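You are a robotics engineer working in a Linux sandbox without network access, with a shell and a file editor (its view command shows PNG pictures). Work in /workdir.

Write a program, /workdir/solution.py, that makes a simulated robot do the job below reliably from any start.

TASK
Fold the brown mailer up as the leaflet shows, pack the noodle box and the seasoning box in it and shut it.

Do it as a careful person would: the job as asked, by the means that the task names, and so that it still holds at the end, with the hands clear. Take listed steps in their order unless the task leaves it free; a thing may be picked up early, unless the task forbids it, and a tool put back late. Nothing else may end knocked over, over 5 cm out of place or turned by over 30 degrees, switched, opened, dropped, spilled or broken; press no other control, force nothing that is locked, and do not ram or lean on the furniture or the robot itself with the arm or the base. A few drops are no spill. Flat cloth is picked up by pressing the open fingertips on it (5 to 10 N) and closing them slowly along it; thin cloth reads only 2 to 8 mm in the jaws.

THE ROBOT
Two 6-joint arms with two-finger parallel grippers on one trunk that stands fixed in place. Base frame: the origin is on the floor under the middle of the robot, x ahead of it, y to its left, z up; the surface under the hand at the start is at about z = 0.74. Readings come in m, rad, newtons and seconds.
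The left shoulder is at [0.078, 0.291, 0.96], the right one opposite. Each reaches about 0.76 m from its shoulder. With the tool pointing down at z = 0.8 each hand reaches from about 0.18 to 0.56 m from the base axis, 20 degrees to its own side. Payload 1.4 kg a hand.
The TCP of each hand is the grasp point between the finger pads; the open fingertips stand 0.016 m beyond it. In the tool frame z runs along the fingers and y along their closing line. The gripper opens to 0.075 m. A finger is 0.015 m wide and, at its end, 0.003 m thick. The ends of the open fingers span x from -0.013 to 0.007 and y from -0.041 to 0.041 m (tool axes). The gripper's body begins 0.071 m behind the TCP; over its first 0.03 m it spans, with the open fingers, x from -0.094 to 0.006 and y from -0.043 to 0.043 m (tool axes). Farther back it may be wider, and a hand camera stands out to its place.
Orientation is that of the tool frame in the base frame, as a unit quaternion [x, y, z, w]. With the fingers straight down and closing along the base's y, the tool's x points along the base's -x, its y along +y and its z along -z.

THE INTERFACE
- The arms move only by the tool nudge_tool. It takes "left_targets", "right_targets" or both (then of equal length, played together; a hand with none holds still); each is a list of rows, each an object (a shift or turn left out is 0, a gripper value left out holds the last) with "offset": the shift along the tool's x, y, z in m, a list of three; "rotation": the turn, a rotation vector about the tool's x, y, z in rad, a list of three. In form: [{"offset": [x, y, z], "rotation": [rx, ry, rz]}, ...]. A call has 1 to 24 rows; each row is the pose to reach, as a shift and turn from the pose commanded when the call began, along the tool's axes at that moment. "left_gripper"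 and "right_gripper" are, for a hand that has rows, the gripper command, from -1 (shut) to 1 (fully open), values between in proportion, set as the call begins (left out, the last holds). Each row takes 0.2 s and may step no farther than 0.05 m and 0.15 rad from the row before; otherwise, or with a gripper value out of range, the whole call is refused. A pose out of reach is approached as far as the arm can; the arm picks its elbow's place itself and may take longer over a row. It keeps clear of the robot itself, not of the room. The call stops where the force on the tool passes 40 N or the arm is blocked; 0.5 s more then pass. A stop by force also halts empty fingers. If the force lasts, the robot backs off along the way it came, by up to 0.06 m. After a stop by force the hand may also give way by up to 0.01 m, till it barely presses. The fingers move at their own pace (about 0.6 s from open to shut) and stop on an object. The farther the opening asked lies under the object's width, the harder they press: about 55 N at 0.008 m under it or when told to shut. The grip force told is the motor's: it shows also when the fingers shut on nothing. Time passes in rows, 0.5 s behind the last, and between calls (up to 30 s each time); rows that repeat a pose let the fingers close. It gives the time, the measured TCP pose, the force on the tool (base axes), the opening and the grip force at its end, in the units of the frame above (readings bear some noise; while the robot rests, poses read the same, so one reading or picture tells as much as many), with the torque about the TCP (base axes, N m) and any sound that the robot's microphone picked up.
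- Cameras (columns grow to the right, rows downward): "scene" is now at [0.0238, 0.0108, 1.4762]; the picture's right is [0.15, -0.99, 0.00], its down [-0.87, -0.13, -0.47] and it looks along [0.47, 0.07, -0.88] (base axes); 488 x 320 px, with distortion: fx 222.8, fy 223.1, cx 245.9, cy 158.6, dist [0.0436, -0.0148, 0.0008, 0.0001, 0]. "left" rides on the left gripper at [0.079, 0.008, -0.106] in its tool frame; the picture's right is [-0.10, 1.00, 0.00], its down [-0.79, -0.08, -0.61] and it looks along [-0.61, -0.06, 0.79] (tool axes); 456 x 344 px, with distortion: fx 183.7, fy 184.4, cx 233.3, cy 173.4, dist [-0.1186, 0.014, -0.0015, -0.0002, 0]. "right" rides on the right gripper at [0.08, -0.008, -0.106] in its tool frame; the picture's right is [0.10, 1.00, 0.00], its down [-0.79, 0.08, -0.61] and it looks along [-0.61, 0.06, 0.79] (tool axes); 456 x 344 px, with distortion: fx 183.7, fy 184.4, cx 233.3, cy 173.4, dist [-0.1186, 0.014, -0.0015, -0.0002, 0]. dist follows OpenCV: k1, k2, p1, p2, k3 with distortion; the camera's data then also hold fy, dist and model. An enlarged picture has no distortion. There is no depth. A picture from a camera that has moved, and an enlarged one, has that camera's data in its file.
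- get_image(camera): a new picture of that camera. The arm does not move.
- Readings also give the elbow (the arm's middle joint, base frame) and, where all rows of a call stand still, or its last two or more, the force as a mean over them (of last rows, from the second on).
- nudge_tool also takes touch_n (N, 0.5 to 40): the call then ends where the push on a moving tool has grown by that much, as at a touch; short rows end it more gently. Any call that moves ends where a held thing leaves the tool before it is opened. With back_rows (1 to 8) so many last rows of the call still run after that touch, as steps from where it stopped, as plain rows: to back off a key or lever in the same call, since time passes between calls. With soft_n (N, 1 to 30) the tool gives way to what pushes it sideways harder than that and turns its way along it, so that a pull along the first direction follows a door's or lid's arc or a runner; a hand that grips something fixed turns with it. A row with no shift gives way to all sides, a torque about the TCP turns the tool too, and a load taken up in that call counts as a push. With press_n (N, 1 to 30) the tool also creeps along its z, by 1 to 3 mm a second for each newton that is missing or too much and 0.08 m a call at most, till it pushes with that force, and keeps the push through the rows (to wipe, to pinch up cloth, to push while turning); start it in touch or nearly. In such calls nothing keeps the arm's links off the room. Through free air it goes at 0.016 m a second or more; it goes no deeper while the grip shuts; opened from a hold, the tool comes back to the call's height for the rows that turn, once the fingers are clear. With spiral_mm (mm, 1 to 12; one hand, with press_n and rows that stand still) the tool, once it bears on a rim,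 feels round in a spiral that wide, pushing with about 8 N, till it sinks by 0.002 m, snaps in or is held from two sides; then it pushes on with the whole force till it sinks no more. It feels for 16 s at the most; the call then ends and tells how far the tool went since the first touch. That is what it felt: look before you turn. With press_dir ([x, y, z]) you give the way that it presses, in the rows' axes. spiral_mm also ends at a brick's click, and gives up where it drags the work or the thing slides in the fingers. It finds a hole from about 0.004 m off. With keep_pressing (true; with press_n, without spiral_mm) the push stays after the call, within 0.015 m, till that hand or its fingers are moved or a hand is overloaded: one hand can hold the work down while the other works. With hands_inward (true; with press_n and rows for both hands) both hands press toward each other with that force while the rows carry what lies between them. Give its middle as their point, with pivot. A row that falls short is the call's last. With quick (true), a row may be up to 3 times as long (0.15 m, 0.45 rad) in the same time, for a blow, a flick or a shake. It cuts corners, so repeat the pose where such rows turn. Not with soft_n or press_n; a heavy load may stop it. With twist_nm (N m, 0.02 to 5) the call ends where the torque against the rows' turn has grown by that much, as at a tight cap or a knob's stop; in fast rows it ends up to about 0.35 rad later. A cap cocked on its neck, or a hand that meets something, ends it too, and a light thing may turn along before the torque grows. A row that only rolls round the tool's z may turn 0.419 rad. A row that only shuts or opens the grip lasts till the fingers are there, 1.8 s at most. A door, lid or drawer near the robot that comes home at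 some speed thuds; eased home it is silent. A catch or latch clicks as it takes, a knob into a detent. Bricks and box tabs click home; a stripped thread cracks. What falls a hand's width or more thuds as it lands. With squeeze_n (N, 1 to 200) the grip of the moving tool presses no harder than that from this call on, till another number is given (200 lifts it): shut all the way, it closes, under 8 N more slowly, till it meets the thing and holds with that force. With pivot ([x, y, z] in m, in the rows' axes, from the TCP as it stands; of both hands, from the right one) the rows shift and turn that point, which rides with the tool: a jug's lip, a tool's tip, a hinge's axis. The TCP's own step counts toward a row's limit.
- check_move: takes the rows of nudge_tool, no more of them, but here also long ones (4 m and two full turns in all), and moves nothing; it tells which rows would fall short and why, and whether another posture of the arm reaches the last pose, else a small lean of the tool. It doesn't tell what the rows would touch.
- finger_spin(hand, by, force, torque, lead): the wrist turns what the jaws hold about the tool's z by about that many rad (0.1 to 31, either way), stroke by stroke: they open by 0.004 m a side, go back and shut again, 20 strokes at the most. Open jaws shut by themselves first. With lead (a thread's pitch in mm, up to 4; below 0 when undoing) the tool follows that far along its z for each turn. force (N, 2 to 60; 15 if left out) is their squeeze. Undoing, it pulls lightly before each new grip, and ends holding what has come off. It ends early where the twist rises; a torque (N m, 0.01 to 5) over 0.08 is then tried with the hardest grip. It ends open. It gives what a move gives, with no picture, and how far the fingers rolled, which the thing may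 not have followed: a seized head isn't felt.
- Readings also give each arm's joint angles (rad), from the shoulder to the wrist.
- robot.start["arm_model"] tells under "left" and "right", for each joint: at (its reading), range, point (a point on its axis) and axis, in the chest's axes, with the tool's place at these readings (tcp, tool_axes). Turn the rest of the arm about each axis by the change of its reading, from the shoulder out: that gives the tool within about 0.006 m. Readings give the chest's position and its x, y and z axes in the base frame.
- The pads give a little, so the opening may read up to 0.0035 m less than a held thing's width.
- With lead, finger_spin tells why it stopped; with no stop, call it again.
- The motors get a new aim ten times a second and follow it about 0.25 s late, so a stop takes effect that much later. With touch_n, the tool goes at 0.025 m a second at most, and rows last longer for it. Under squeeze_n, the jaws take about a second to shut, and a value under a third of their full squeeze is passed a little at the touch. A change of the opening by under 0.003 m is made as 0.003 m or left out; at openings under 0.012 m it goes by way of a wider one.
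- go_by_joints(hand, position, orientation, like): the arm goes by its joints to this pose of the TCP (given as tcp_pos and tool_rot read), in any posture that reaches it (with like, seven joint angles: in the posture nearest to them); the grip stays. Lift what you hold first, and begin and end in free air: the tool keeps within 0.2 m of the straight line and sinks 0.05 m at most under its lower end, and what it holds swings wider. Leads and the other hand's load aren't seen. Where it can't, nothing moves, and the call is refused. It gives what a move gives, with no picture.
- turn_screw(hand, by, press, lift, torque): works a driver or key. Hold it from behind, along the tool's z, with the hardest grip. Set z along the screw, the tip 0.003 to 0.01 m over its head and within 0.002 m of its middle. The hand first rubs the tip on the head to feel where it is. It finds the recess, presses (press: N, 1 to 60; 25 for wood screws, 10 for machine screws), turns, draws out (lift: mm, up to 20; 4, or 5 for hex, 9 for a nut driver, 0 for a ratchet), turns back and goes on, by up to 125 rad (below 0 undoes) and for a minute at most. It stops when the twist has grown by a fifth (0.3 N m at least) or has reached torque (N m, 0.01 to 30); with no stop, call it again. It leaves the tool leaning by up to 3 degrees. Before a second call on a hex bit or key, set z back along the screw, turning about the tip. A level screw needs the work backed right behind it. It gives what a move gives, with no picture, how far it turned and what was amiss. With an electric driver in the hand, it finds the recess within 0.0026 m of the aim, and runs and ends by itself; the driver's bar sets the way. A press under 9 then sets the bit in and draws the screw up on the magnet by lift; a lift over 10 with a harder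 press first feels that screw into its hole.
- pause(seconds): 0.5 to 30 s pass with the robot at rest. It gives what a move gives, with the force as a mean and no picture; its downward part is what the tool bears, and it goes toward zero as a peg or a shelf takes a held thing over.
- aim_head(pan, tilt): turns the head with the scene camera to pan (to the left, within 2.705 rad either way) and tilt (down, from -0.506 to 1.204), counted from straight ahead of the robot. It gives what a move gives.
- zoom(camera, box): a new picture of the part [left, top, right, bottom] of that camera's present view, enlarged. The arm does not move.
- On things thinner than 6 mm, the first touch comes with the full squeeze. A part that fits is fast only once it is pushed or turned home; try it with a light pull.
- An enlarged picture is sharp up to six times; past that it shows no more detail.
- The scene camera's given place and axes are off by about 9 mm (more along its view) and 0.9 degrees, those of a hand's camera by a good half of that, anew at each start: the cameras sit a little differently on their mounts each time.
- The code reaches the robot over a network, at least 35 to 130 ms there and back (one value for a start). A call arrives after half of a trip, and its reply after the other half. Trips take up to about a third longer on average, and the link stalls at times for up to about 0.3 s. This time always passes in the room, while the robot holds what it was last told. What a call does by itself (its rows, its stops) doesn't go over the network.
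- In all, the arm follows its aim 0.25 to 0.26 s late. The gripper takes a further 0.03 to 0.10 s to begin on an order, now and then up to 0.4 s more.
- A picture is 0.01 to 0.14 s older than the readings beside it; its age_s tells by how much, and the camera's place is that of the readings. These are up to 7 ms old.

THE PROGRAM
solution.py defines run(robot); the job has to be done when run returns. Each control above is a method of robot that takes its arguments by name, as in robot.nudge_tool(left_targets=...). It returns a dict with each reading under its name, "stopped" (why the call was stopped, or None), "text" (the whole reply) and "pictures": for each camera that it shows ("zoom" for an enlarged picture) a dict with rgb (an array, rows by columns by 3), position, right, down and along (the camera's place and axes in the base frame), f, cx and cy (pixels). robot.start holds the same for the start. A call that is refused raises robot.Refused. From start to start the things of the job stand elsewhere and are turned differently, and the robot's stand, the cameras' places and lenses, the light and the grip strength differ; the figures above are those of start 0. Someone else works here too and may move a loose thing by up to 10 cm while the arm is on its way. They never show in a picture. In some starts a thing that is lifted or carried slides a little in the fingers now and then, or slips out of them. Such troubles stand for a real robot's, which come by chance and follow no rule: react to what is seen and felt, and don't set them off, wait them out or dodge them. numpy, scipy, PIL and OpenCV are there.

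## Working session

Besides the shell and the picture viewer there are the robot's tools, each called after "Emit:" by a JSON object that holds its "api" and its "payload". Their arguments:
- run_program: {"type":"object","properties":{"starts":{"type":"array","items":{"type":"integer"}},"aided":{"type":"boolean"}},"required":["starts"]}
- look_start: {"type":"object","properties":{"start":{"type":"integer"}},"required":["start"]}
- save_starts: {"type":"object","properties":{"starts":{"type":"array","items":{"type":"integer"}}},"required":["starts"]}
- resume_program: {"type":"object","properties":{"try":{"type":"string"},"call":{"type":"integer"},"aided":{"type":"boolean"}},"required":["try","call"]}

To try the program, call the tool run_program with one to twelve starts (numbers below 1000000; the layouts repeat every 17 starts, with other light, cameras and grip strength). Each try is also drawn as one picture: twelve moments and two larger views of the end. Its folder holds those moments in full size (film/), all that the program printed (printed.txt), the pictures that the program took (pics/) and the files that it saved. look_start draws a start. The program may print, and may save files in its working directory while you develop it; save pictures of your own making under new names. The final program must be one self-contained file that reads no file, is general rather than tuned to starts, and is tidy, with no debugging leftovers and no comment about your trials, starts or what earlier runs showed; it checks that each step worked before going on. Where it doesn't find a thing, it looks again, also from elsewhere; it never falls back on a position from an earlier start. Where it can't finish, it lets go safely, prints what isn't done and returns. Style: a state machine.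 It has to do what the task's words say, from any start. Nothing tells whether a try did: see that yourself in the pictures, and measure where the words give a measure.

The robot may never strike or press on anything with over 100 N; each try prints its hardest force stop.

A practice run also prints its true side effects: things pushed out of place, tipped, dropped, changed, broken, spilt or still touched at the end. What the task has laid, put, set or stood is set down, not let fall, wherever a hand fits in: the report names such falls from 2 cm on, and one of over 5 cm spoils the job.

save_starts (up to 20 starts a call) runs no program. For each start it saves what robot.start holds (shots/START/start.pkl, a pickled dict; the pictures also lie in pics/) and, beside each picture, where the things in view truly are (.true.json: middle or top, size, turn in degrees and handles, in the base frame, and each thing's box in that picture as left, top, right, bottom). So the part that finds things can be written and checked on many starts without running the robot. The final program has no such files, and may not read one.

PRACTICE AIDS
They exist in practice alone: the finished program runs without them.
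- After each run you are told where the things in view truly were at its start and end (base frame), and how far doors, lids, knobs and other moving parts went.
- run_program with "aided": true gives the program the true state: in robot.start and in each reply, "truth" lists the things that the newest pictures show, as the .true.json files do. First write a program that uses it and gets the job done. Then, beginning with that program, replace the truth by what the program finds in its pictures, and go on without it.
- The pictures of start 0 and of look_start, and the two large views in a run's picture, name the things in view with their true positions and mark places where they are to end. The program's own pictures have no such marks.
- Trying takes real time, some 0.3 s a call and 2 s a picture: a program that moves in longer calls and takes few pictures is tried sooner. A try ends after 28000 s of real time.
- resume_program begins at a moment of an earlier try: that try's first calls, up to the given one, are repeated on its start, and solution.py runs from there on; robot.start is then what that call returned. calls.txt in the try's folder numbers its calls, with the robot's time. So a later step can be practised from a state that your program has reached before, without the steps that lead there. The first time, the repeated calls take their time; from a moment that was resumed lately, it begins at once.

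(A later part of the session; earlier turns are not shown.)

Emit:
{"api": "run_program", "payload": {"starts": [256,260,262,266,269,259,264,267,258,265,263,257], "aided": false}}

```text
start 256: the program ran to its end; ended at 1426 s after 697 calls; force stops 0; side effects: none; picture: runs/076_start256/film.png
truly, at the start (base frame, m): brown mailer middle [0.476, -0.102, 0.741], turned -154.0 degrees; noodle box middle [0.371, 0.34, 0.751], turned 82.0 degrees; brown mailer inside top [0.478, -0.106, 0.743], turned -154.0 degrees; seasoning box middle [0.447, -0.473, 0.749], turned -58.0 degrees; brown mailer right front ear middle [0.328, -0.076, 0.741], turned to -0.0 degrees (shut 90.0, open 0.0); brown mailer front wall middle [0.436, -0.022, 0.741], turned to 0.0 degrees (shut 90.0, open 0.0); brown mailer right outer wall middle [0.359, -0.16, 0.741], turned to -0.0 degrees (shut 90.0, open 0.0); brown mailer left front ear middle [0.545, 0.031, 0.741], turned to -0.0 degrees (shut 90.0, open 0.0); brown mailer right wall top middle [0.328, -0.175, 0.741], turned to -0.0 degrees (shut 90.0, open 0.0); brown mailer right inner wall middle [0.297, -0.19, 0.741], turned to 0.0 degrees (shut 90.0, open 0.0); brown mailer left outer wall middle [0.593, -0.045, 0.741], turned to -0.0 degrees (shut 90.0, open 0.0); brown mailer right back ear middle [0.407, -0.236, 0.741], turned to 0.0 degrees (shut 90.0, open 0.0); brown mailer back wall middle [0.516, -0.184, 0.741], turned to -0.0 degrees (shut 90.0, open 0.0); brown mailer left wall top middle [0.624, -0.03, 0.741], turned to 0.0 degrees (shut 90.0, open 0.0); brown mailer right lid wing middle [0.456, -0.313, 0.741], turned to 0.0 degrees (shut 90.0, open 0.0); brown mailer left inner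 wall middle [0.655, -0.015, 0.741], turned to 0.0 degrees (shut 90.0, open 0.0)
truly, at the end (base frame, m): brown mailer middle [0.365, 0.007, 0.741], turned -87.0 degrees; noodle box middle [0.375, 0.006, 0.754], turned -88.0 degrees; brown mailer inside top [0.369, 0.007, 0.743], turned -87.0 degrees; seasoning box middle [0.373, 0.007, 0.774], turned 91.0 degrees
truly, parts that move: brown mailer right front ear turns from 90 (shut) to 0 (open) degrees: -0 at the start, -58.3 to 159.4 on the way, 89.5 at the end; brown mailer front wall turns from 90 (shut) to 0 (open) degrees: 0 at the start, 0 to 154.8 on the way, 89.2 at the end; brown mailer right outer wall turns from 90 (shut) to 0 (open) degrees: -0 at the start, -0.2 to 90.5 on the way, 89.6 at the end; brown mailer left front ear turns from 90 (shut) to 0 (open) degrees: -0 at the start, -58.3 to 161.3 on the way, 89.5 at the end; brown mailer right wall top turns from 90 (shut) to 0 (open) degrees: -0 at the start, -0 to 99.3 on the way, 88.4 at the end; brown mailer right inner wall turns from 90 (shut) to 0 (open) degrees: 0 at the start, 0 to 110 on the way, 91 at the end; brown mailer left outer wall turns from 90 (shut) to 0 (open) degrees: -0 at the start, -0 to 90.6 on the way, 89.6 at the end; brown mailer right back ear turns from 90 (shut) to 0 (open) degrees: 0 at the start, -31.7 to 153 on the way, 89.5 at the end
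Trouble in 'find the things': the mailer is not to be seen
Trouble in 'find the things': the mailer is not to be seen
Trouble in 'find the things': the mailer is not to be seen
The mailer is folded, packed and shut.

start 260: the program ran to its end; ended at 1336 s after 658 calls; force stops 0; side effects: none; picture: runs/076_start260/film.png
truly, at the start (base frame, m): brown mailer middle [0.448, 0.194, 0.741], turned -31.0 degrees; noodle box middle [0.287, 0.537, 0.751], turned 59.0 degrees; brown mailer inside top [0.45, 0.197, 0.743], turned -31.0 degrees; seasoning box middle [0.421, -0.107, 0.749], turned -138.0 degrees; brown mailer left wall top middle [0.307, 0.278, 0.741], turned to 0.0 degrees (shut 90.0, open 0.0); brown mailer left inner wall middle [0.277, 0.296, 0.741], turned to 0.0 degrees (shut 90.0, open 0.0); brown mailer left outer wall middle [0.337, 0.26, 0.741], turned to -0.0 degrees (shut 90.0, open 0.0); brown mailer left back ear middle [0.39, 0.332, 0.741], turned to 0.0 degrees (shut 90.0, open 0.0); brown mailer left front ear middle [0.298, 0.179, 0.741], turned to -0.0 degrees (shut 90.0, open 0.0); brown mailer front wall middle [0.402, 0.116, 0.741], turned to 0.0 degrees (shut 90.0, open 0.0); brown mailer left lid wing middle [0.446, 0.405, 0.741], turned to 0.0 degrees (shut 90.0, open 0.0); brown mailer back wall middle [0.495, 0.271, 0.741], turned to -0.0 degrees (shut 90.0, open 0.0); brown mailer right front ear middle [0.506, 0.055, 0.741], turned to -0.0 degrees (shut 90.0, open 0.0); brown mailer lid middle [0.54, 0.348, 0.741], turned to -0.0 degrees (shut 90.0, open 0.0); brown mailer tuck flap middle [0.584, 0.421, 0.741], turned to -0.0 degrees (shut 90.0, open 0.0); brown mailer right outer wall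 middle [0.56, 0.127, 0.741], turned to -0.0 degrees (shut 90.0, open 0.0)
truly, at the end (base frame, m): brown mailer middle [0.381, -0.003, 0.741], turned -87.0 degrees; noodle box middle [0.391, -0.003, 0.754], turned -87.0 degrees; brown mailer inside top [0.385, -0.003, 0.743], turned -87.0 degrees; seasoning box middle [0.389, -0.004, 0.774], turned -87.0 degrees
truly, parts that move: brown mailer left wall top turns from 90 (shut) to 0 (open) degrees: 0 at the start, 0 to 99.4 on the way, 89.2 at the end; brown mailer left inner wall turns from 90 (shut) to 0 (open) degrees: 0 at the start, 0 to 108 on the way, 90.2 at the end; brown mailer left outer wall turns from 90 (shut) to 0 (open) degrees: -0 at the start, -0 to 90.5 on the way, 89.6 at the end; brown mailer left back ear turns from 90 (shut) to 0 (open) degrees: 0 at the start, -35.8 to 154.5 on the way, 89.5 at the end; brown mailer left front ear turns from 90 (shut) to 0 (open) degrees: -0 at the start, -52.7 to 159.3 on the way, 89.5 at the end; brown mailer front wall turns from 90 (shut) to 0 (open) degrees: 0 at the start, 0 to 153.2 on the way, 89.2 at the end; brown mailer left lid wing turns from 90 (shut) to 0 (open) degrees: 0 at the start, -0.1 to 155.4 on the way, 92.8 at the end; brown mailer back wall turns from 90 (shut) to 0 (open) degrees: -0 at the start, -0.1 to 148.8 on the way, 91.2 at the end
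The mailer is folded, packed and shut.

start 262: the program ran to its end; ended at 1431 s after 682 calls; force stops 0; side effects: none; picture: runs/076_start262/film.png
truly, at the start (base frame, m): brown mailer middle [0.431, 0.215, 0.741], turned -57.0 degrees; noodle box middle [0.519, 0.543, 0.751], turned 24.0 degrees; brown mailer inside top [0.435, 0.218, 0.743], turned -57.0 degrees; seasoning box middle [0.443, -0.121, 0.749], turned -124.0 degrees; brown mailer right front ear middle [0.423, 0.065, 0.741], turned to -0.0 degrees (shut 90.0, open 0.0); brown mailer front wall middle [0.356, 0.166, 0.741], turned to 0.0 degrees (shut 90.0, open 0.0); brown mailer right outer wall middle [0.502, 0.106, 0.741], turned to -0.0 degrees (shut 90.0, open 0.0); brown mailer right wall top middle [0.521, 0.077, 0.741], turned to 0.0 degrees (shut 90.0, open 0.0); brown mailer left inner wall middle [0.323, 0.382, 0.741], turned to 0.0 degrees (shut 90.0, open 0.0); brown mailer left front ear middle [0.291, 0.268, 0.741], turned to -0.0 degrees (shut 90.0, open 0.0); brown mailer right inner wall middle [0.54, 0.049, 0.741], turned to 0.0 degrees (shut 90.0, open 0.0); brown mailer left wall top middle [0.341, 0.354, 0.741], turned to 0.0 degrees (shut 90.0, open 0.0); brown mailer left outer wall middle [0.36, 0.324, 0.741], turned to -0.0 degrees (shut 90.0, open 0.0); brown mailer right back ear middle [0.572, 0.163, 0.741], turned to 0.0 degrees (shut 90.0, open 0.0); brown mailer left back ear middle [0.44, 0.366, 0.741], turned to 0.0 degrees (shut 90.0, open 0.0); brown mailer back wall middle [0.507, 0.265, 0.741], turned to -0.0 degrees (shut 90.0, open 0.0)
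truly, at the end (base frame, m): brown mailer middle [0.378, 0.0, 0.741], turned -91.0 degrees; noodle box middle [0.388, 0.0, 0.754], turned -91.0 degrees; brown mailer inside top [0.382, 0.0, 0.743], turned -91.0 degrees; seasoning box middle [0.387, -0.005, 0.774], turned -91.0 degrees
truly, parts that move: brown mailer right front ear turns from 90 (shut) to 0 (open) degrees: -0 at the start, -42.7 to 160.2 on the way, 89.5 at the end; brown mailer front wall turns from 90 (shut) to 0 (open) degrees: 0 at the start, 0 to 150.4 on the way, 89.3 at the end; brown mailer right outer wall turns from 90 (shut) to 0 (open) degrees: -0 at the start, -0 to 90.5 on the way, 89.6 at the end; brown mailer right wall top turns from 90 (shut) to 0 (open) degrees: 0 at the start, -0.2 to 99.2 on the way, 88 at the end; brown mailer left inner wall turns from 90 (shut) to 0 (open) degrees: 0 at the start, -0.2 to 111 on the way, 90.7 at the end; brown mailer left front ear turns from 90 (shut) to 0 (open) degrees: -0 at the start, -42.7 to 162.8 on the way, 89.5 at the end; brown mailer right inner wall turns from 90 (shut) to 0 (open) degrees: 0 at the start, -0.1 to 109.7 on the way, 91.4 at the end; brown mailer left wall top turns from 90 (shut) to 0 (open) degrees: 0 at the start, -0.3 to 99.3 on the way, 88.6 at the end
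The mailer is folded, packed and shut.

start 266: the program ran to its end; ended at 1333 s after 638 calls; force stops 0; side effects: none; picture: runs/076_start266/film.png
truly, at the start (base frame, m): brown mailer middle [0.34, -0.002, 0.741], turned -139.0 degrees; noodle box middle [0.36, 0.34, 0.751], turned 31.0 degrees; brown mailer inside top [0.342, -0.005, 0.743], turned -139.0 degrees; seasoning box middle [0.369, -0.495, 0.749], turned -111.0 degrees; brown mailer left front ear middle [0.373, 0.144, 0.741], turned to -0.0 degrees (shut 90.0, open 0.0); brown mailer right lid wing middle [0.374, -0.211, 0.741], turned to 0.0 degrees (shut 90.0, open 0.0); brown mailer left inner wall middle [0.49, 0.128, 0.741], turned to 0.0 degrees (shut 90.0, open 0.0)
truly, at the end (base frame, m): brown mailer middle [0.372, -0.005, 0.741], turned -86.0 degrees; noodle box middle [0.383, -0.006, 0.754], turned -87.0 degrees; brown mailer inside top [0.376, -0.005, 0.743], turned -86.0 degrees; seasoning box middle [0.381, -0.009, 0.774], turned 93.0 degrees
truly, parts that move: brown mailer left front ear turns from 90 (shut) to 0 (open) degrees: -0 at the start, -28.2 to 158.8 on the way, 89.5 at the end; brown mailer right lid wing turns from 90 (shut) to 0 (open) degrees: 0 at the start, -0.4 to 154.9 on the way, 92.4 at the end; brown mailer left inner wall turns from 90 (shut) to 0 (open) degrees: 0 at the start, -0.1 to 108.5 on the way, 91.1 at the end; brown mailer left outer wall turns from 90 (shut) to 0 (open) degrees: -0 at the start, -0 to 90.5 on the way, 89.6 at the end; brown mailer left wall top turns from 90 (shut) to 0 (open) degrees: 0 at the start, -0.1 to 99.5 on the way, 88.3 at the end; brown mailer left back ear turns from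 90 (shut) to 0 (open) degrees: 0 at the start, -31.8 to 152.5 on the way, 89.5 at the end; brown mailer front wall turns from 90 (shut) to 0 (open) degrees: 0 at the start, 0 to 147.1 on the way, 89.2 at the end; brown mailer back wall turns from 90 (shut) to 0 (open) degrees: -0 at the start, -0.2 to 147.8 on the way, 91.2 at the end
The mailer is folded, packed and shut.

start 269: the program ran to its end; ended at 1351 s after 656 calls; force stops 0; side effects: none; picture: runs/076_start269/film.png
truly, at the start (base frame, m): brown mailer middle [0.418, 0.219, 0.741], turned 57.0 degrees; noodle box middle [0.36, 0.563, 0.751], turned -179.0 degrees; brown mailer inside top [0.414, 0.221, 0.743], turned 57.0 degrees; seasoning box middle [0.478, -0.186, 0.749], turned -96.0 degrees; brown mailer right lid wing middle [0.328, 0.41, 0.741], turned to 0.0 degrees (shut 90.0, open 0.0); brown mailer right back ear middle [0.41, 0.369, 0.741], turned to 0.0 degrees (shut 90.0, open 0.0); brown mailer lid middle [0.268, 0.318, 0.741], turned to -0.0 degrees (shut 90.0, open 0.0); brown mailer back wall middle [0.342, 0.269, 0.741], turned to -0.0 degrees (shut 90.0, open 0.0); brown mailer tuck flap middle [0.197, 0.365, 0.741], turned to -0.0 degrees (shut 90.0, open 0.0); brown mailer right outer wall middle [0.489, 0.327, 0.741], turned to -0.0 degrees (shut 90.0, open 0.0); brown mailer right wall top middle [0.509, 0.356, 0.741], turned to 0.0 degrees (shut 90.0, open 0.0); brown mailer right inner wall middle [0.528, 0.385, 0.741], turned to 0.0 degrees (shut 90.0, open 0.0); brown mailer left lid wing middle [0.207, 0.226, 0.741], turned to 0.0 degrees (shut 90.0, open 0.0); brown mailer left back ear middle [0.277, 0.167, 0.741], turned to 0.0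 degrees (shut 90.0, open 0.0); brown mailer right front ear middle [0.559, 0.271, 0.741], turned to -0.0 degrees (shut 90.0, open 0.0); brown mailer front wall middle [0.493, 0.169, 0.741], turned to 0.0 degrees (shut 90.0, open 0.0)
truly, at the end (base frame, m): brown mailer middle [0.385, 0.009, 0.741], turned -87.0 degrees; noodle box middle [0.396, 0.01, 0.754], turned 93.0 degrees; brown mailer inside top [0.389, 0.009, 0.743], turned -87.0 degrees; seasoning box middle [0.397, 0.01, 0.774], turned -87.0 degrees
truly, parts that move: brown mailer right lid wing turns from 90 (shut) to 0 (open) degrees: 0 at the start, 0 to 157.2 on the way, 93.8 at the end; brown mailer right back ear turns from 90 (shut) to 0 (open) degrees: 0 at the start, -33.1 to 155.4 on the way, 89.5 at the end; brown mailer lid turns from 90 (shut) to 0 (open) degrees: -0 at the start, -1.9 to 91.1 on the way, 91.1 at the end; brown mailer back wall turns from 90 (shut) to 0 (open) degrees: -0 at the start, -0.2 to 148.1 on the way, 91.2 at the end; brown mailer tuck flap turns from 90 (shut) to 0 (open) degrees: -0 at the start, -0 to 120 on the way, 88.5 at the end; brown mailer right outer wall turns from 90 (shut) to 0 (open) degrees: -0 at the start, -0 to 90.5 on the way, 89.6 at the end; brown mailer right wall top turns from 90 (shut) to 0 (open) degrees: 0 at the start, 0 to 99.1 on the way, 88.6 at the end; brown mailer right inner wall turns from 90 (shut) to 0 (open) degrees: 0 at the start, 0 to 109.4 on the way, 90.8 at the end
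The mailer is folded, packed and shut.

start 259: the program ran to its end; ended at 1308 s after 660 calls; force stops 0; side effects: none; picture: runs/076_start259/film.png
truly, at the start (base frame, m): brown mailer middle [0.534, 0.195, 0.741], turned 151.0 degrees; noodle box middle [0.497, 0.489, 0.751], turned -53.0 degrees; brown mailer inside top [0.532, 0.192, 0.743], turned 151.0 degrees; seasoning box middle [0.611, -0.274, 0.749], turned -111.0 degrees; brown mailer right inner wall middle [0.359, 0.291, 0.741], turned to -0.0 degrees (shut 90.0, open 0.0); brown mailer right wall top middle [0.389, 0.275, 0.741], turned to -0.0 degrees (shut 90.0, open 0.0); brown mailer right front ear middle [0.47, 0.332, 0.741], turned to -0.0 degrees (shut 90.0, open 0.0); brown mailer right outer wall middle [0.42, 0.258, 0.741], turned to -0.0 degrees (shut 90.0, open 0.0); brown mailer tuck flap middle [0.406, -0.037, 0.741], turned to -0.0 degrees (shut 90.0, open 0.0)
truly, at the end (base frame, m): brown mailer middle [0.39, 0.001, 0.741], turned -88.0 degrees; noodle box middle [0.402, 0.003, 0.754], turned -87.0 degrees; brown mailer inside top [0.394, 0.001, 0.743], turned -88.0 degrees; seasoning box middle [0.399, 0.002, 0.774], turned -88.0 degrees
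truly, parts that move: brown mailer right inner wall turns from 90 (shut) to 0 (open) degrees: -0 at the start, -0 to 109.1 on the way, 91.1 at the end; brown mailer right wall top turns from 90 (shut) to 0 (open) degrees: -0 at the start, -0.1 to 99.3 on the way, 88.2 at the end; brown mailer right front ear turns from 90 (shut) to 0 (open) degrees: -0 at the start, -27.9 to 159.4 on the way, 89.5 at the end; brown mailer right outer wall turns from 90 (shut) to 0 (open) degrees: -0 at the start, -0.3 to 90.5 on the way, 89.6 at the end; brown mailer tuck flap turns from 90 (shut) to 0 (open) degrees: -0 at the start, -0 to 115.4 on the way, 88.5 at the end; brown mailer right back ear turns from 90 (shut) to 0 (open) degrees: 0 at the start, -35.1 to 155.2 on the way, 89.5 at the end; brown mailer back wall turns from 90 (shut) to 0 (open) degrees: -0 at the start, -0.1 to 148.6 on the way, 91.2 at the end; brown mailer right lid wing turns from 90 (shut) to 0 (open) degrees: 0 at the start, 0 to 157.5 on the way, 94 at the end
The mailer is folded, packed and shut.

start 264: the program ran to its end; ended at 966 s after 561 calls; force stops 0; side effects: none; picture: runs/076_start264/film.png
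truly, at the start (base frame, m): brown mailer middle [0.46, 0.088, 0.741], turned -150.0 degrees; noodle box middle [0.475, 0.331, 0.751], turned -151.0 degrees; brown mailer inside top [0.462, 0.084, 0.743], turned -150.0 degrees; seasoning box middle [0.428, -0.321, 0.749], turned -12.0 degrees; brown mailer right lid wing middle [0.454, -0.123, 0.741], turned to 0.0 degrees (shut 90.0, open 0.0); brown mailer left front ear middle [0.52, 0.226, 0.741], turned to -0.0 degrees (shut 90.0, open 0.0)
truly, at the end (base frame, m): brown mailer middle [0.365, 0.025, 0.741], turned -87.0 degrees; noodle box middle [0.453, 0.47, 0.751], turned -179.0 degrees; brown mailer inside top [0.369, 0.025, 0.743], turned -87.0 degrees; seasoning box middle [0.412, -0.447, 0.749], turned 0.0 degrees
truly, parts that move: brown mailer right lid wing turns from 90 (shut) to 0 (open) degrees: 0 at the start, 0 to 8.6 on the way, 1.4 at the end; brown mailer left front ear turns from 90 (shut) to 0 (open) degrees: -0 at the start, -29.2 to 160.1 on the way, 95.6 at the end; brown mailer front wall turns from 90 (shut) to 0 (open) degrees: 0 at the start, 0 to 147.3 on the way, 88.5 at the end; brown mailer left outer wall turns from 90 (shut) to 0 (open) degrees: -0 at the start, -0 to 5.3 on the way, 0.7 at the end; brown mailer left wall top turns from 90 (shut) to 0 (open) degrees: 0 at the start, -0.2 to 1.8 on the way, 1.1 at the end; brown mailer left inner wall turns from 90 (shut) to 0 (open) degrees: 0 at the start, -0.1 to 1.2 on the way, 1.1 at the end; brown mailer back wall turns from 90 (shut) to 0 (open) degrees: -0 at the start, -0.1 to 147.5 on the way, 70.5 at the end; brown mailer left back ear turns from 90 (shut) to 0 (open) degrees: 0 at the start, -30.4 to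 0.1 on the way, -14.3 at the end
Trouble in 'fold the right side': the mailer is not to be seen
While letting go: the mailer is not to be seen
While letting go: the mailer is not to be seen
Trouble in 'fold the right side': the mailer is not to be seen
While letting go: the mailer is not to be seen
While letting go: the mailer is not to be seen
Trouble in 'fold the right side': the mailer is not to be seen
While letting go: the mailer is not to be seen
While letting go: the mailer is not to be seen
Trouble in 'fold the right side': the mailer is not to be seen
While letting go: the mailer is not to be seen
While letting go: the mailer is not to be seen
Not done: fold the right side, fold the left side, pack the noodle box, pack the seasoning box, fold the right wing, fold the left wing, shut the lid

start 267: the program ran to its end; ended at 1437 s after 708 calls; force stops 0; side effects: none; picture: runs/076_start267/film.png
truly, at the start (base frame, m): brown mailer middle [0.476, 0.233, 0.741], turned -131.0 degrees; noodle box middle [0.433, 0.597, 0.751], turned 112.0 degrees; brown mailer inside top [0.479, 0.23, 0.743], turned -131.0 degrees; seasoning box middle [0.683, -0.126, 0.749], turned -28.0 degrees; brown mailer front wall middle [0.408, 0.292, 0.741], turned to 0.0 degrees (shut 90.0, open 0.0); brown mailer left front ear middle [0.489, 0.382, 0.741], turned to -0.0 degrees (shut 90.0, open 0.0); brown mailer right front ear middle [0.329, 0.2, 0.741], turned to -0.0 degrees (shut 90.0, open 0.0)
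truly, at the end (base frame, m): brown mailer middle [0.393, -0.003, 0.741], turned -88.0 degrees; noodle box middle [0.404, -0.002, 0.754], turned 91.0 degrees; brown mailer inside top [0.397, -0.003, 0.743], turned -88.0 degrees; seasoning box middle [0.401, -0.005, 0.774], turned 91.0 degrees
truly, parts that move: brown mailer front wall turns from 90 (shut) to 0 (open) degrees: 0 at the start, 0 to 143.1 on the way, 89.3 at the end; brown mailer left front ear turns from 90 (shut) to 0 (open) degrees: -0 at the start, -18.9 to 162.3 on the way, 89.5 at the end; brown mailer right front ear turns from 90 (shut) to 0 (open) degrees: -0 at the start, -18.9 to 161.6 on the way, 89.5 at the end; brown mailer left outer wall turns from 90 (shut) to 0 (open) degrees: -0 at the start, -0 to 90.5 on the way, 89.6 at the end; brown mailer left wall top turns from 90 (shut) to 0 (open) degrees: 0 at the start, -0.1 to 99.3 on the way, 88.7 at the end; brown mailer left inner wall turns from 90 (shut) to 0 (open) degrees: 0 at the start, 0 to 108.2 on the way, 90.6 at the end; brown mailer left back ear turns from 90 (shut) to 0 (open) degrees: 0 at the start, -34.6 to 150.9 on the way, 89.5 at the end; brown mailer back wall turns from 90 (shut) to 0 (open) degrees: -0 at the start, -0.1 to 148.5 on the way, 91.1 at the end
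Trouble in 'pack the noodle box': the noodle box is no longer where it was
The mailer is folded, packed and shut.

start 258: the program ran to its end; ended at 1400 s after 695 calls; force stops 0; side effects: none; picture: runs/076_start258/film.png
truly, at the start (base frame, m): brown mailer middle [0.329, -0.082, 0.741], turned -34.0 degrees; noodle box middle [0.351, 0.305, 0.751], turned -41.0 degrees; brown mailer inside top [0.332, -0.079, 0.743], turned -34.0 degrees; seasoning box middle [0.267, -0.331, 0.749], turned -11.0 degrees; brown mailer front wall middle [0.279, -0.157, 0.741], turned to 0.0 degrees (shut 90.0, open 0.0); brown mailer left back ear middle [0.279, 0.06, 0.741], turned to 0.0 degrees (shut 90.0, open 0.0); brown mailer left outer wall middle [0.222, -0.009, 0.741], turned to -0.0 degrees (shut 90.0, open 0.0); brown mailer right front ear middle [0.38, -0.224, 0.741], turned to -0.0 degrees (shut 90.0, open 0.0); brown mailer left wall top middle [0.193, 0.01, 0.741], turned to -0.0 degrees (shut 90.0, open 0.0); brown mailer left lid wing middle [0.339, 0.129, 0.741], turned to 0.0 degrees (shut 90.0, open 0.0); brown mailer left inner wall middle [0.165, 0.03, 0.741], turned to -0.0 degrees (shut 90.0, open 0.0); brown mailer left front ear middle [0.179, -0.088, 0.741], turned to -0.0 degrees (shut 90.0, open 0.0); brown mailer back wall middle [0.38, -0.007, 0.741], turned to -0.0 degrees (shut 90.0, open 0.0); brown mailer right outer wall middle [0.437, -0.155, 0.741], turned to -0.0 degrees (shut 90.0, open 0.0); brown mailer right wall top middle [0.466, -0.175, 0.741], turned to 0.0 degrees (shut 90.0, open 0.0); brown mailer lid middle [0.43, 0.066, 0.741], turned to -0.0 degrees (shut 90.0, open 0.0)
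truly, at the end (base frame, m): brown mailer middle [0.376, 0.003, 0.741], turned -87.0 degrees; noodle box middle [0.386, 0.004, 0.754], turned -87.0 degrees; brown mailer inside top [0.38, 0.003, 0.743], turned -87.0 degrees; seasoning box middle [0.383, 0.001, 0.774], turned 93.0 degrees
truly, parts that move: brown mailer front wall turns from 90 (shut) to 0 (open) degrees: 0 at the start, 0 to 147 on the way, 89.2 at the end; brown mailer left back ear turns from 90 (shut) to 0 (open) degrees: 0 at the start, -30.8 to 152.7 on the way, 89.5 at the end; brown mailer left outer wall turns from 90 (shut) to 0 (open) degrees: -0 at the start, -0 to 90.5 on the way, 89.6 at the end; brown mailer right front ear turns from 90 (shut) to 0 (open) degrees: -0 at the start, -27.9 to 160.7 on the way, 89.5 at the end; brown mailer left wall top turns from 90 (shut) to 0 (open) degrees: -0 at the start, -0 to 99.3 on the way, 87.6 at the end; brown mailer left lid wing turns from 90 (shut) to 0 (open) degrees: 0 at the start, -0.1 to 157.7 on the way, 94.1 at the end; brown mailer left inner wall turns from 90 (shut) to 0 (open) degrees: -0 at the start, -0 to 108.7 on the way, 91.8 at the end; brown mailer left front ear turns from 90 (shut) to 0 (open) degrees: -0 at the start, -27.9 to 159.9 on the way, 89.5 at the end
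Trouble in 'make room': the seasoning box is no longer where it was
The mailer is folded, packed and shut.

start 265: the program ran to its end; ended at 1307 s after 649 calls; force stops 0; side effects: none; picture: runs/076_start265/film.png
truly, at the start (base frame, m): brown mailer middle [0.329, 0.057, 0.741], turned -78.0 degrees; noodle box middle [0.385, 0.446, 0.751], turned 109.0 degrees; brown mailer inside top [0.333, 0.058, 0.743], turned -78.0 degrees; seasoning box middle [0.288, -0.23, 0.749], turned 1.0 degrees; brown mailer right outer wall middle [0.355, -0.07, 0.741], turned to -0.0 degrees (shut 90.0, open 0.0); brown mailer right wall top middle [0.362, -0.104, 0.741], turned to 0.0 degrees (shut 90.0, open 0.0); brown mailer right front ear middle [0.266, -0.079, 0.741], turned to -0.0 degrees (shut 90.0, open 0.0); brown mailer right inner wall middle [0.369, -0.138, 0.741], turned to 0.0 degrees (shut 90.0, open 0.0); brown mailer right back ear middle [0.441, -0.044, 0.741], turned to 0.0 degrees (shut 90.0, open 0.0); brown mailer front wall middle [0.241, 0.039, 0.741], turned to 0.0 degrees (shut 90.0, open 0.0); brown mailer left outer wall middle [0.303, 0.185, 0.741], turned to -0.0 degrees (shut 90.0, open 0.0); brown mailer left wall top middle [0.296, 0.219, 0.741], turned to 0.0 degrees (shut 90.0, open 0.0); brown mailer left front ear middle [0.218, 0.158, 0.741], turned to -0.0 degrees (shut 90.0, open 0.0); brown mailer left inner wall middle [0.289, 0.252, 0.741], turned to 0.0 degrees (shut 90.0, open 0.0); brown mailer back wall middle [0.418, 0.075, 0.741], turned to -0.0 degrees (shut 90.0, open 0.0); brown mailer left back ear middle [0.392, 0.194, 0.741], turned to 0.0 degrees (shut 90.0, open 0.0)
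truly, at the end (base frame, m): brown mailer middle [0.36, -0.003, 0.741], turned -87.0 degrees; noodle box middle [0.37, -0.001, 0.754], turned 94.0 degrees; brown mailer inside top [0.364, -0.002, 0.743], turned -87.0 degrees; seasoning box middle [0.368, -0.003, 0.774], turned 94.0 degrees
truly, parts that move: brown mailer right outer wall turns from 90 (shut) to 0 (open) degrees: -0 at the start, -0 to 90.6 on the way, 89.6 at the end; brown mailer right wall top turns from 90 (shut) to 0 (open) degrees: 0 at the start, 0 to 99.1 on the way, 88.4 at the end; brown mailer right front ear turns from 90 (shut) to 0 (open) degrees: -0 at the start, -50.8 to 161.1 on the way, 89.5 at the end; brown mailer right inner wall turns from 90 (shut) to 0 (open) degrees: 0 at the start, 0 to 110.7 on the way, 90.9 at the end; brown mailer right back ear turns from 90 (shut) to 0 (open) degrees: 0 at the start, -37 to 155.6 on the way, 89.5 at the end; brown mailer front wall turns from 90 (shut) to 0 (open) degrees: 0 at the start, 0 to 152.6 on the way, 89.2 at the end; brown mailer left outer wall turns from 90 (shut) to 0 (open) degrees: -0 at the start, -0 to 90.5 on the way, 89.6 at the end; brown mailer left wall top turns from 90 (shut) to 0 (open) degrees: 0 at the start, -0.1 to 99.3 on the way, 88.6 at the end
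Trouble in 'make room': the noodle box is no longer where it was
The mailer is folded, packed and shut.

start 263: the program ran to its end; ended at 1362 s after 660 calls; force stops 0; side effects: none; picture: runs/076_start263/film.png
truly, at the start (base frame, m): brown mailer middle [0.464, -0.025, 0.741], turned 179.0 degrees; noodle box middle [0.548, 0.339, 0.751], turned -83.0 degrees; brown mailer inside top [0.464, -0.029, 0.743], turned 179.0 degrees; seasoning box middle [0.694, -0.353, 0.749], turned 65.0 degrees; brown mailer right front ear middle [0.345, 0.067, 0.741], turned to -0.0 degrees (shut 90.0, open 0.0); brown mailer right wall top middle [0.299, -0.021, 0.741], turned to -0.0 degrees (shut 90.0, open 0.0); brown mailer right outer wall middle [0.334, -0.022, 0.741], turned to -0.0 degrees (shut 90.0, open 0.0); brown mailer right inner wall middle [0.265, -0.021, 0.741], turned to -0.0 degrees (shut 90.0, open 0.0); brown mailer front wall middle [0.466, 0.065, 0.741], turned to 0.0 degrees (shut 90.0, open 0.0); brown mailer right back ear middle [0.341, -0.111, 0.741], turned to 0.0 degrees (shut 90.0, open 0.0); brown mailer left front ear middle [0.587, 0.061, 0.741], turned to -0.0 degrees (shut 90.0, open 0.0); brown mailer back wall middle [0.462, -0.116, 0.741], turned to -0.0 degrees (shut 90.0, open 0.0); brown mailer tuck flap middle [0.458, -0.29, 0.741], turned to -0.0 degrees (shut 90.0, open 0.0); brown mailer right lid wing middle [0.35, -0.203, 0.741], turned to 0.0 degrees (shut 90.0, open 0.0); brown mailer left outer wall middle [0.594, -0.028, 0.741], turned to -0.0 degrees (shut 90.0, open 0.0); brown mailer lid middle [0.46, -0.204, 0.741], turned to -0.0 degrees (shut 90.0, open 0.0)
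truly, at the end (base frame, m): brown mailer middle [0.374, 0.01, 0.741], turned -88.0 degrees; noodle box middle [0.385, 0.01, 0.754], turned -88.0 degrees; brown mailer inside top [0.378, 0.01, 0.743], turned -88.0 degrees; seasoning box middle [0.385, 0.01, 0.774], turned 92.0 degrees
truly, parts that move: brown mailer right front ear turns from 90 (shut) to 0 (open) degrees: -0 at the start, -44.6 to 159.8 on the way, 89.5 at the end; brown mailer right wall top turns from 90 (shut) to 0 (open) degrees: -0 at the start, -0.1 to 99.2 on the way, 88.1 at the end; brown mailer right outer wall turns from 90 (shut) to 0 (open) degrees: -0 at the start, -0 to 90.6 on the way, 89.6 at the end; brown mailer right inner wall turns from 90 (shut) to 0 (open) degrees: -0 at the start, -0 to 110.5 on the way, 91.2 at the end; brown mailer front wall turns from 90 (shut) to 0 (open) degrees: 0 at the start, 0 to 150.9 on the way, 89.2 at the end; brown mailer right back ear turns from 90 (shut) to 0 (open) degrees: 0 at the start, -32 to 154.6 on the way, 89.5 at the end; brown mailer left front ear turns from 90 (shut) to 0 (open) degrees: -0 at the start, -44.6 to 157.2 on the way, 89.5 at the end; brown mailer back wall turns from 90 (shut) to 0 (open) degrees: -0 at the start, -0.2 to 147.9 on the way, 91.2 at the end
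The mailer is folded, packed and shut.

start 257: the program ran to its end; ended at 1338 s after 673 calls; force stops 0; side effects: none; picture: runs/076_start257/film.png
truly, at the start (base frame, m): brown mailer middle [0.455, 0.065, 0.741], turned -50.0 degrees; noodle box middle [0.437, 0.374, 0.751], turned -117.0 degrees; brown mailer inside top [0.458, 0.067, 0.743], turned -50.0 degrees; seasoning box middle [0.37, -0.159, 0.749], turned 110.0 degrees; brown mailer left inner wall middle [0.328, 0.218, 0.741], turned to 0.0 degrees (shut 90.0, open 0.0); brown mailer front wall middle [0.386, 0.007, 0.741], turned to 0.0 degrees (shut 90.0, open 0.0); brown mailer left wall top middle [0.35, 0.192, 0.741], turned to 0.0 degrees (shut 90.0, open 0.0); brown mailer left outer wall middle [0.372, 0.165, 0.741], turned to -0.0 degrees (shut 90.0, open 0.0); brown mailer left front ear middle [0.309, 0.101, 0.741], turned to -0.0 degrees (shut 90.0, open 0.0); brown mailer left back ear middle [0.447, 0.215, 0.741], turned to 0.0 degrees (shut 90.0, open 0.0); brown mailer right front ear middle [0.464, -0.086, 0.741], turned to -0.0 degrees (shut 90.0, open 0.0); brown mailer left lid wing middle [0.523, 0.264, 0.741], turned to 0.0 degrees (shut 90.0, open 0.0); brown mailer back wall middle [0.525, 0.122, 0.741], turned to -0.0 degrees (shut 90.0, open 0.0); brown mailer right outer wall middle [0.538, -0.036, 0.741], turned to -0.0 degrees (shut 90.0, open 0.0); brown mailer right wall top middle [0.56, -0.062, 0.741], turned to 0.0 degrees (shut 90.0, open 0.0); brown mailer lid middle [0.593, 0.179, 0.741], turned to -0.0 degrees (shut 90.0, open 0.0)
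truly, at the end (base frame, m): brown mailer middle [0.383, -0.004, 0.741], turned -88.0 degrees; noodle box middle [0.394, -0.004, 0.754], turned 92.0 degrees; brown mailer inside top [0.387, -0.004, 0.743], turned -88.0 degrees; seasoning box middle [0.393, -0.002, 0.774], turned -88.0 degrees
truly, parts that move: brown mailer left inner wall turns from 90 (shut) to 0 (open) degrees: 0 at the start, -0.1 to 110.2 on the way, 91.2 at the end; brown mailer front wall turns from 90 (shut) to 0 (open) degrees: 0 at the start, 0 to 150 on the way, 89.2 at the end; brown mailer left wall top turns from 90 (shut) to 0 (open) degrees: 0 at the start, -0.1 to 99.4 on the way, 88.2 at the end; brown mailer left outer wall turns from 90 (shut) to 0 (open) degrees: -0 at the start, -0 to 90.5 on the way, 89.6 at the end; brown mailer left front ear turns from 90 (shut) to 0 (open) degrees: -0 at the start, -40.9 to 157.2 on the way, 89.5 at the end; brown mailer left back ear turns from 90 (shut) to 0 (open) degrees: 0 at the start, -28.1 to 152.5 on the way, 89.5 at the end; brown mailer right front ear turns from 90 (shut) to 0 (open) degrees: -0 at the start, -40.9 to 160.8 on the way, 89.5 at the end; brown mailer left lid wing turns from 90 (shut) to 0 (open) degrees: 0 at the start, 0 to 157.2 on the way, 93.9 at the end
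Trouble in 'make room': the noodle box is no longer where it was
The mailer is folded, packed and shut.
```

```bash
cd /workdir; cmp solution.py dev/final_076.py && echo same; python3 dev/build.py dev 4; cp solution.py /tmp/dev076.py; cp dev/final_076.py solution.py; cat src/e_vision.py
```

```text
same

# ---------------------------------------------------------------- pictures

def reported_pose(data):
    return pose(1000 * np.asarray(data["position"]),
                Rotation.from_matrix(np.column_stack([data[k] for k in ("right", "down", "along")])).as_matrix())


class Picture:
    """A picture, the true pose of its camera and the pixels that the robot itself covers."""

    def __init__(self, data, eye, solids=()):
        self.rgb, self.eye = np.asarray(data["rgb"]), eye
        self.focus = vec(data["f"], data.get("fy", data["f"]))
        self.centre = vec(data["cx"], data["cy"])
        self.lens = np.asarray(data.get("dist", np.zeros(5)), float)
        self.size = vec(*self.rgb.shape[1::-1])
        self.colour = np.log(cv2.GaussianBlur(self.rgb.astype(np.float32), (0, 0), 0.7) + 4)
        self.tint = self.colour[..., 0] - self.colour[..., 2]
        self.light = self.colour.mean(2)
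        grain = cv2.GaussianBlur(abs(self.light - cv2.GaussianBlur(self.light, (0, 0), 1.2)), (0, 0), 1.3)
        self.flutes = grain / (0.018 + 2 * np.median(grain))
        self.covered = np.zeros(self.tint.shape, np.uint8)
        for solid, T in solids:
            local = apply(inverse(eye) @ T, solid.skin)
            local = local[np.linalg.norm(local, axis=1) < 2.3 * local[:, 2]]
            if len(local) > 2 and solid.distance(T, eye[None, :3, 3]) > 10:
                hull = cv2.convexHull(self.project(apply(eye, local))[0].round().astype(np.int32))
                cv2.fillConvexPoly(self.covered, hull, 1)

    def project(self, points):
        """Pixels of points, and which of them lie in the picture."""
        local = apply(inverse(self.eye), np.atleast_2d(points))
        x, y = (local[:, :2] / np.maximum(local[:, 2:], 1e-3)).clip(-2.1, 2.1).T
        k1, k2, p1, p2, k3 = self.lens
        r = x * x + y * y
        g = 1 + r * (k1 + r * (k2 + r * k3))
        bent = np.column_stack([x * g + 2 * p1 * x * y + p2 * (r + 2 * x * x),
                                y * g + 2 * p2 * x * y + p1 * (r + 2 * y * y)])
        pixels = self.centre + self.focus * bent
        return pixels, (r < 4) & (local[:, 2] > 15) & ((pixels > 3) & (pixels < self.size - 4)).all(1)

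    def rays(self, pixels):
        matrix = np.array([[self.focus[0], 0, self.centre[0]], [0, self.focus[1], self.centre[1]], [0, 0, 1]])
        flat = cv2.undistortPointsIter(np.asarray(pixels, float).reshape(-1, 1, 2), matrix, self.lens, None, None,
                                       (cv2.TERM_CRITERIA_COUNT, 20, 0))[:, 0]
        return unit(np.insert(flat, 2, 1, 1)) @ self.eye[:3, :3].T

    def on_level(self, pixels, height):
        rays = self.rays(pixels)
        return self.eye[:3, 3] + rays * ((height - self.eye[2, 3]) / rays[:, 2:])

    @staticmethod
    def values(layer, pixels):
        return map_coordinates(layer, [pixels[..., 1], pixels[..., 0]], order=1, mode="nearest")


class Edges:
    """The mailer's edges that a picture should show: its rim, and cut edges as dark lines before the card."""

    def __init__(self, mailer, picture):
        frames, eye = mailer.frames(), picture.eye[:3, 3]
        owner = np.concatenate([np.full(len(p.points), i) for i, p in enumerate(PANELS.values())])
        points = np.vstack([apply(frames[n], p.points) for n, p in PANELS.items()])
        outward = np.vstack([p.normals @ frames[n][:3, :3].T for n, p in PANELS.items()])
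        faces = np.array([frames[n][:3, 2] for n in NAMES])
        pixels, shown = picture.project(points)
        shown[shown] = picture.values(picture.covered, pixels[shown]) == 0
        owner, points, outward, cut = owner[shown], points[shown], outward[shown], CUT[shown]
        face, view = faces[owner], unit(points - eye)
        across = np.cross(np.cross(face, outward), view)
        steep = np.linalg.norm(across, axis=1) > 0.25
        across = unit(across + 1e-9) * np.where((across * outward).sum(1) < 0, -1, 1)[:, None]
        in_front = cast(frames, eye, points)[1] > 1 - 5 / np.linalg.norm(points - eye, axis=1)
        self.rim = np.all([cast(frames, eye, points + beyond * across)[0] < 0 for beyond in (1.2, 3.5)], axis=0)
        keep = steep & in_front & (self.rim | (cut & ((outward * view).sum(1) < -0.5)))
        points = points + face * (self.rim * np.tanh(4 * (face * across).sum(1)))[:, None]
        self.owner, self.points, self.rim, across = owner[keep], points[keep], self.rim[keep], across[keep]
        self.pixels = picture.project(self.points)[0]
        along = picture.project(self.points + np.cross(across, view[keep]))[0] - self.pixels
        self.normals = unit(along[:, ::-1] * (1, -1) + 1e-9)
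        slopes = np.stack([picture.project(self.points + axis)[0] - self.pixels for axis in np.eye(3)], 1)
        self.slopes = (slopes * self.normals[:, None]).sum(2)
        flip = np.where((self.slopes * across).sum(1) < 0, -1, 1)[:, None]
        self.normals, self.slopes = self.normals * flip, self.slopes * flip
        self.picture, self.frames = picture, frames

    def jacobian(self, hinges):
        """How far each edge moves outward (px) with the mailer's twist and with its hinges (rad)."""
        base = self.frames["base"]
        columns = [self.slopes @ base[:3, :3], np.cross(self.points - base[:3, 3], self.slopes) @ base[:3, :3]]
        for hinge in hinges:
            panel, T = PANELS[hinge], self.frames[hinge]
            moves = np.array([hangs_on(name, hinge) for name in NAMES])[self.owner]
            lever = np.cross(self.points - apply(T, panel.pivot), self.slopes) @ (T[:3, :3] @ panel.axis)
            columns.append((lever * moves)[:, None])
        return np.hstack(columns)

    def search(self, reach):
        """The offset (px) of the picture's best edge within reach of each, and whether there is one."""
        span = np.ceil(reach.max(initial=1))
        steps = np.arange(-span - 2.5, span + 2.6, 0.5)
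        pixels = self.pixels[:, None] + self.normals[:, None] * steps[:, None]
        tint, light = (self.picture.values(layer, pixels) for layer in (self.picture.tint, self.picture.light))
        tint, light = ((v[:, :-8] + v[:, 2:-6] - v[:, 6:-2] - v[:, 8:]) / 2 for v in (tint, light))
        steps = steps[4:-4]
        flutes = self.picture.values(self.picture.flutes, pixels[:, 4:-4])
        strength = np.where(self.rim[:, None], tint * (light < 0.3) / 0.22, flutes * (abs(tint) < 0.3))
        best = (strength * (1 - 0.4 * (steps / reach[:, None]) ** 2).clip(0) * (abs(steps) <= reach[:, None])).argmax(1)
        best = best.clip(1, len(steps) - 2)
        a, b, c = (strength[np.arange(len(best)), best + k] for k in (-1, 0, 1))
        offset = steps[best] + 0.25 * ((c - a) / np.maximum(2 * b - a - c, 1e-6)).clip(-2, 2)
        return offset, (b > 1) & (np.minimum(a, c) > 0.4)


class Fit:
    """The mailer that agrees best with pictures, starting from a guess and its uncertainty.

    `spread` is that of the mailer's twist (mm, degrees), `loose` that of the hinges to be fitted.
    """

    def __init__(self, guess, pictures, spread, loose=None):
        loose = loose or {}
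        hinges = list(loose)
        sigma = np.r_[spread[:3], np.radians(spread[3:]), np.radians([loose[h] for h in hinges])]
        x = np.zeros(len(sigma))
        for share in (2.5, 1.8, 1.2, 0.8, 0.5, 0.3, 0.15, 0.0, 0.0):
            mailer = self.moved(guess, hinges, x)
            rows, offsets, scales, weights, owners, rims, found = [], [], [], [], [], [], []
            for picture in pictures:
                edges = Edges(mailer, picture)
                J = edges.jacobian(hinges)
                grain = np.maximum(1.0, 0.9 * np.linalg.norm(edges.slopes, axis=1))
                reach = np.minimum(2.5 * grain + share * np.linalg.norm(J * sigma, axis=1), 60)
                offset, seen = edges.search(reach)
                for store, value in ((rows, J / grain[:, None]), (offsets, offset / grain), (found, seen),
                                     (scales, reach / grain / 4), (weights, np.where(edges.rim, 1, 0.6)),
                                     (owners, edges.owner), (rims, edges.rim)):
                    store.append(value)
            J, offset, scale, weight, owner, rim, seen = map(
                np.concatenate, (rows, offsets, scales, weights, owners, rims, found))
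            step = np.zeros(len(x))
            for k in range(6):
                miss = (offset - J @ step) / (scale * (2 if k < 2 else 1))
                w = seen * weight / (1 + miss ** 2) / (1 + 4 * scale ** 2)
                self.information = (J.T * w) @ J
                step = np.linalg.solve(self.information + np.diag(sigma ** -2), J.T @ (w * offset) - x / sigma ** 2)
            x = x + step
        self.mailer = self.moved(guess, hinges, x)
        agrees = seen & (abs(offset - J @ step) < 1.3)
        self.count = int((agrees & rim).sum())
        self.shown = int(rim.sum())
        self.share = self.count / max(self.shown, 1)
        self.score = np.where(agrees, np.where(rim, 1, 1.5), -0.5).sum()

    @staticmethod
    def moved(guess, hinges, x):
        angles = {h: guess.angles[h] + d for h, d in zip(hinges, np.degrees(x[6:]))}
        return guess.changed(angles, guess.frame @ twist(x[:6]))
```

Emit:
{"api": "save_starts", "payload": {"starts": [264,256]}}

```text
shots/264: start.pkl, pics/000_scene.true.json, pics/000_right.true.json, pics/000_left.true.json
shots/256: start.pkl, pics/000_scene.true.json, pics/000_right.true.json, pics/000_left.true.json
```

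```bash
cd /workdir; SOL=/tmp/dev076.py timeout 550 python3 dev/replay.py 076_264 2>&1 | cut -c1-150 | grep -v "^drag\|^lag" | sed 's#/0##g' | grep -A40 "checkpoint fold_front_wall" | head -42; rm -rf /tmp/rp264; cp -r /tmp/rp /tmp/rp264; ls runs/076_start264/pics | wc -l; cat dev/load.py
```

```text
== checkpoint fold_front_wall call 226 t 0 
   look#227 0.80 n192  F=20 B=87 T=21 Rbe=-14 Lbe=-22
   look#230 0.72 n70  F=20 B=87 T=21 Rbe=-14 Lbe=-22
   look#232 0.73 n77  F=20 B=87 T=21 Rbe=-14 Lbe=-22
   look#254 0.77 n196  F=88 B=86 T=21 Rfe=-17 Rbe=-14 Lfe=-15 Lbe=-22
== checkpoint fold_right_ears call 254 t 0 
   look#255 0.76 n195  F=88 B=87 T=21 Rfe=-16 Rbe=-13 Lfe=-14 Lbe=-22
   look#257 0.44 n15  F=88 B=87 T=21 Rfe=-16 Rbe=-13 Lfe=-14 Lbe=-22
   look#261 0.75 n199  F=90 B=86 T=22 Rfe=-14 Rbe=-13 Lfe=-14 Lbe=-22
   look#267 0.61 n219  F=87 B=85 T=23 Rfe=-14 Rbe=-13 Lfe=-13 Lbe=-22
   look#269 0.71 n203  F=87 B=86 T=23 Rfe=-14 Rbe=-13 Lfe=-13 Lbe=-22
   look#273 0.66 n161  F=88 B=85 T=23 Rfe=-13 Rbe=66 Lfe=-13 Lbe=-22
   look#277 0.66 n109  F=88 B=85 T=23 Rfe=-13 Rbe=129 Lfe=-13 Lbe=-22
   look#279 0.67 n105  F=88 B=85 T=23 Rfe=-13 Rbe=133 Lfe=-13 Lbe=-22
   look#281 0.66 n101  F=88 B=85 T=23 Rfe=-13 Rbe=138 Lfe=-13 Lbe=-22
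   look#283 0.66 n99  F=88 B=85 T=23 Rfe=-13 Rbe=140 Lfe=-13 Lbe=-22
   look#285 0.66 n98  F=88 B=85 T=23 Rfe=-13 Rbe=145 Lfe=-13 Lbe=-22
   look#287 0.69 n104  F=88 B=84 T=23 Rfe=-13 Rbe=148 Lfe=-13 Lbe=-22
   look#289 0.70 n106  F=88 B=84 T=23 Rfe=-13 Rbe=152 Lfe=-13 Lbe=-22
   look#291 0.74 n113  F=88 B=84 T=23 Rfe=-13 Rbe=156 Lfe=-13 Lbe=-22
   look#295 0.63 n140  F=88 B=84 T=23 Rfe=-13 Rbe=64 Lfe=-13 Lbe=-22
   look#298 0.63 n105  F=88 B=84 T=23 Rfe=-13 Rbe=130 Lfe=-13 Lbe=-22
   look#300 0.65 n102  F=88 B=84 T=23 Rfe=-13 Rbe=134 Lfe=-13 Lbe=-22
   look#302 0.68 n102  F=88 B=84 T=23 Rfe=-13 Rbe=137 Lfe=-13 Lbe=-22
   look#304 0.68 n101  F=88 B=84 T=23 Rfe=-13 Rbe=141 Lfe=-13 Lbe=-22
   look#306 0.71 n104  F=88 B=83 Lid=3 T=22 Rfe=-13 Rbe=145 Lfe=-13 Lbe=-22
   look#308 0.70 n105  F=88 B=83 T=22 Rfe=-13 Rbe=149 Lfe=-13 Lbe=-22
   look#310 0.71 n106  F=88 B=83 T=22 Rfe=-13 Rbe=153 Lfe=-13 Lbe=-22
   look#312 0.73 n110  F=88 B=82 Lid=3 T=22 Rfe=-13 Rbe=157 Lfe=-13 Lbe=-22
   look#314 0.74 n113  F=88 B=82 Lid=3 T=22 Rfe=-13 Rbe=161 Lfe=-13 Lbe=-22
   look#318 0.62 n138  F=88 B=82 Lid=3 T=22 Rfe=-13 Rbe=66 Lfe=-13 Lbe=-22
   look#321 0.69 n114  F=88 B=81 Lid=4 T=22 Rfe=-13 Rbe=129 Lfe=-13 Lbe=-22
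   look#323 0.65 n102  F=88 B=81 Lid=4 T=22 Rfe=-13 Rbe=134 Lfe=-13 Lbe=-22
   look#325 0.67 n103  F=88 B=81 Lid=4 T=22 Rfe=-13 Rbe=137 Lfe=-13 Lbe=-22
   look#327 0.69 n104  F=88 B=81 Lid=4 T=22 Rfe=-13 Rbe=141 Lfe=-13 Lbe=-22
   look#329 0.72 n107  F=88 B=82 Lid=3 T=22 Rfe=-13 Rbe=146 Lfe=-13 Lbe=-22
   look#331 0.73 n109  F=88 B=82 Lid=3 T=22 Rfe=-13 Rbe=150 Lfe=-13 Lbe=-22
   look#333 0.75 n114  F=88 B=82 Lid=3 T=22 Rfe=-13 Rbe=154 Lfe=-13 Lbe=-22
   look#335 0.76 n117  F=88 B=82 Lid=3 T=22 Rfe=-13 Rbe=158 Lfe=-13 Lbe=-22
   look#337 0.75 n114  F=88 B=82 Lid=3 T=22 Rfe=-13 Rbe=162 Lfe=-13 Lbe=-22
   look#339 0.75 n117  F=88 B=80 Lid=4 T=22 Rfe=-13 Rbe=166 Lfe=-13 Lbe=-22
414
import glob,pickle,json,sys,os,time
for f in sorted(glob.glob('/workdir/src/*.py')): exec(compile(open(f).read(),f,'exec'))
np.set_printoptions(precision=2,suppress=True,linewidth=200)
def overlay(pic,m=None,scale=2,mask=True):
    im=cv2.resize(pic.rgb[:,:,::-1],None,fx=scale,fy=scale,interpolation=cv2.INTER_CUBIC).copy()
    if mask:
        cs,_=cv2.findContours(cv2.resize(pic.covered,None,fx=scale,fy=scale),cv2.RETR_LIST,cv2.CHAIN_APPROX_NONE); cv2.drawContours(im,cs,-1,(255,255,0),1)
    if m is not None:
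        e=Edges(m,pic)
        for p,r in zip(e.pixels,e.rim): cv2.circle(im,tuple(((p+.5)*scale-.5).round().astype(int)),1,(0,0,255) if r else (0,255,0),-1)
    return im
def grid(ims,cols,out='/tmp/a.png'):
    h=max(i.shape[0] for i in ims);w=max(i.shape[1] for i in ims)
    ims=[cv2.copyMakeBorder(i,0,h-i.shape[0],0,w-i.shape[1],cv2.BORDER_CONSTANT) for i in ims]
    while len(ims)%cols: ims.append(np.zeros_like(ims[0]))
    cv2.imwrite(out,np.vstack([np.hstack(ims[i:i+cols]) for i in range(0,len(ims),cols)]))
class Fake:
    def __init__(s,i): s.start=pickle.load(open(f'/workdir/shots/{i}/start.pkl','rb'))
def true_things(i):
    T={}
    for f in glob.glob(f'/workdir/shots/{i}/pics/*.true.json'):
        for t in json.load(open(f))['things']: T[t['name']]=t
    return T
_cwd=os.getcwd(); os.chdir('/tmp'); exec(open('/workdir/dev/hooks.py').read()); os.chdir(_cwd)
def log(*a): print(*a)
def loadck(f):
    _classes(); n,ang,e=pickle.load(open(f,'rb')); return _dec(e,{})
def runpic(f):
    d=json.load(open(f[:-4]+'.json')); d={k:np.array(v) if isinstance(v,list) else v for k,v in d.items()}; d['rgb']=cv2.imread(f)[:,:,::-1].copy(); return d
np.set_printoptions(precision=2)
```

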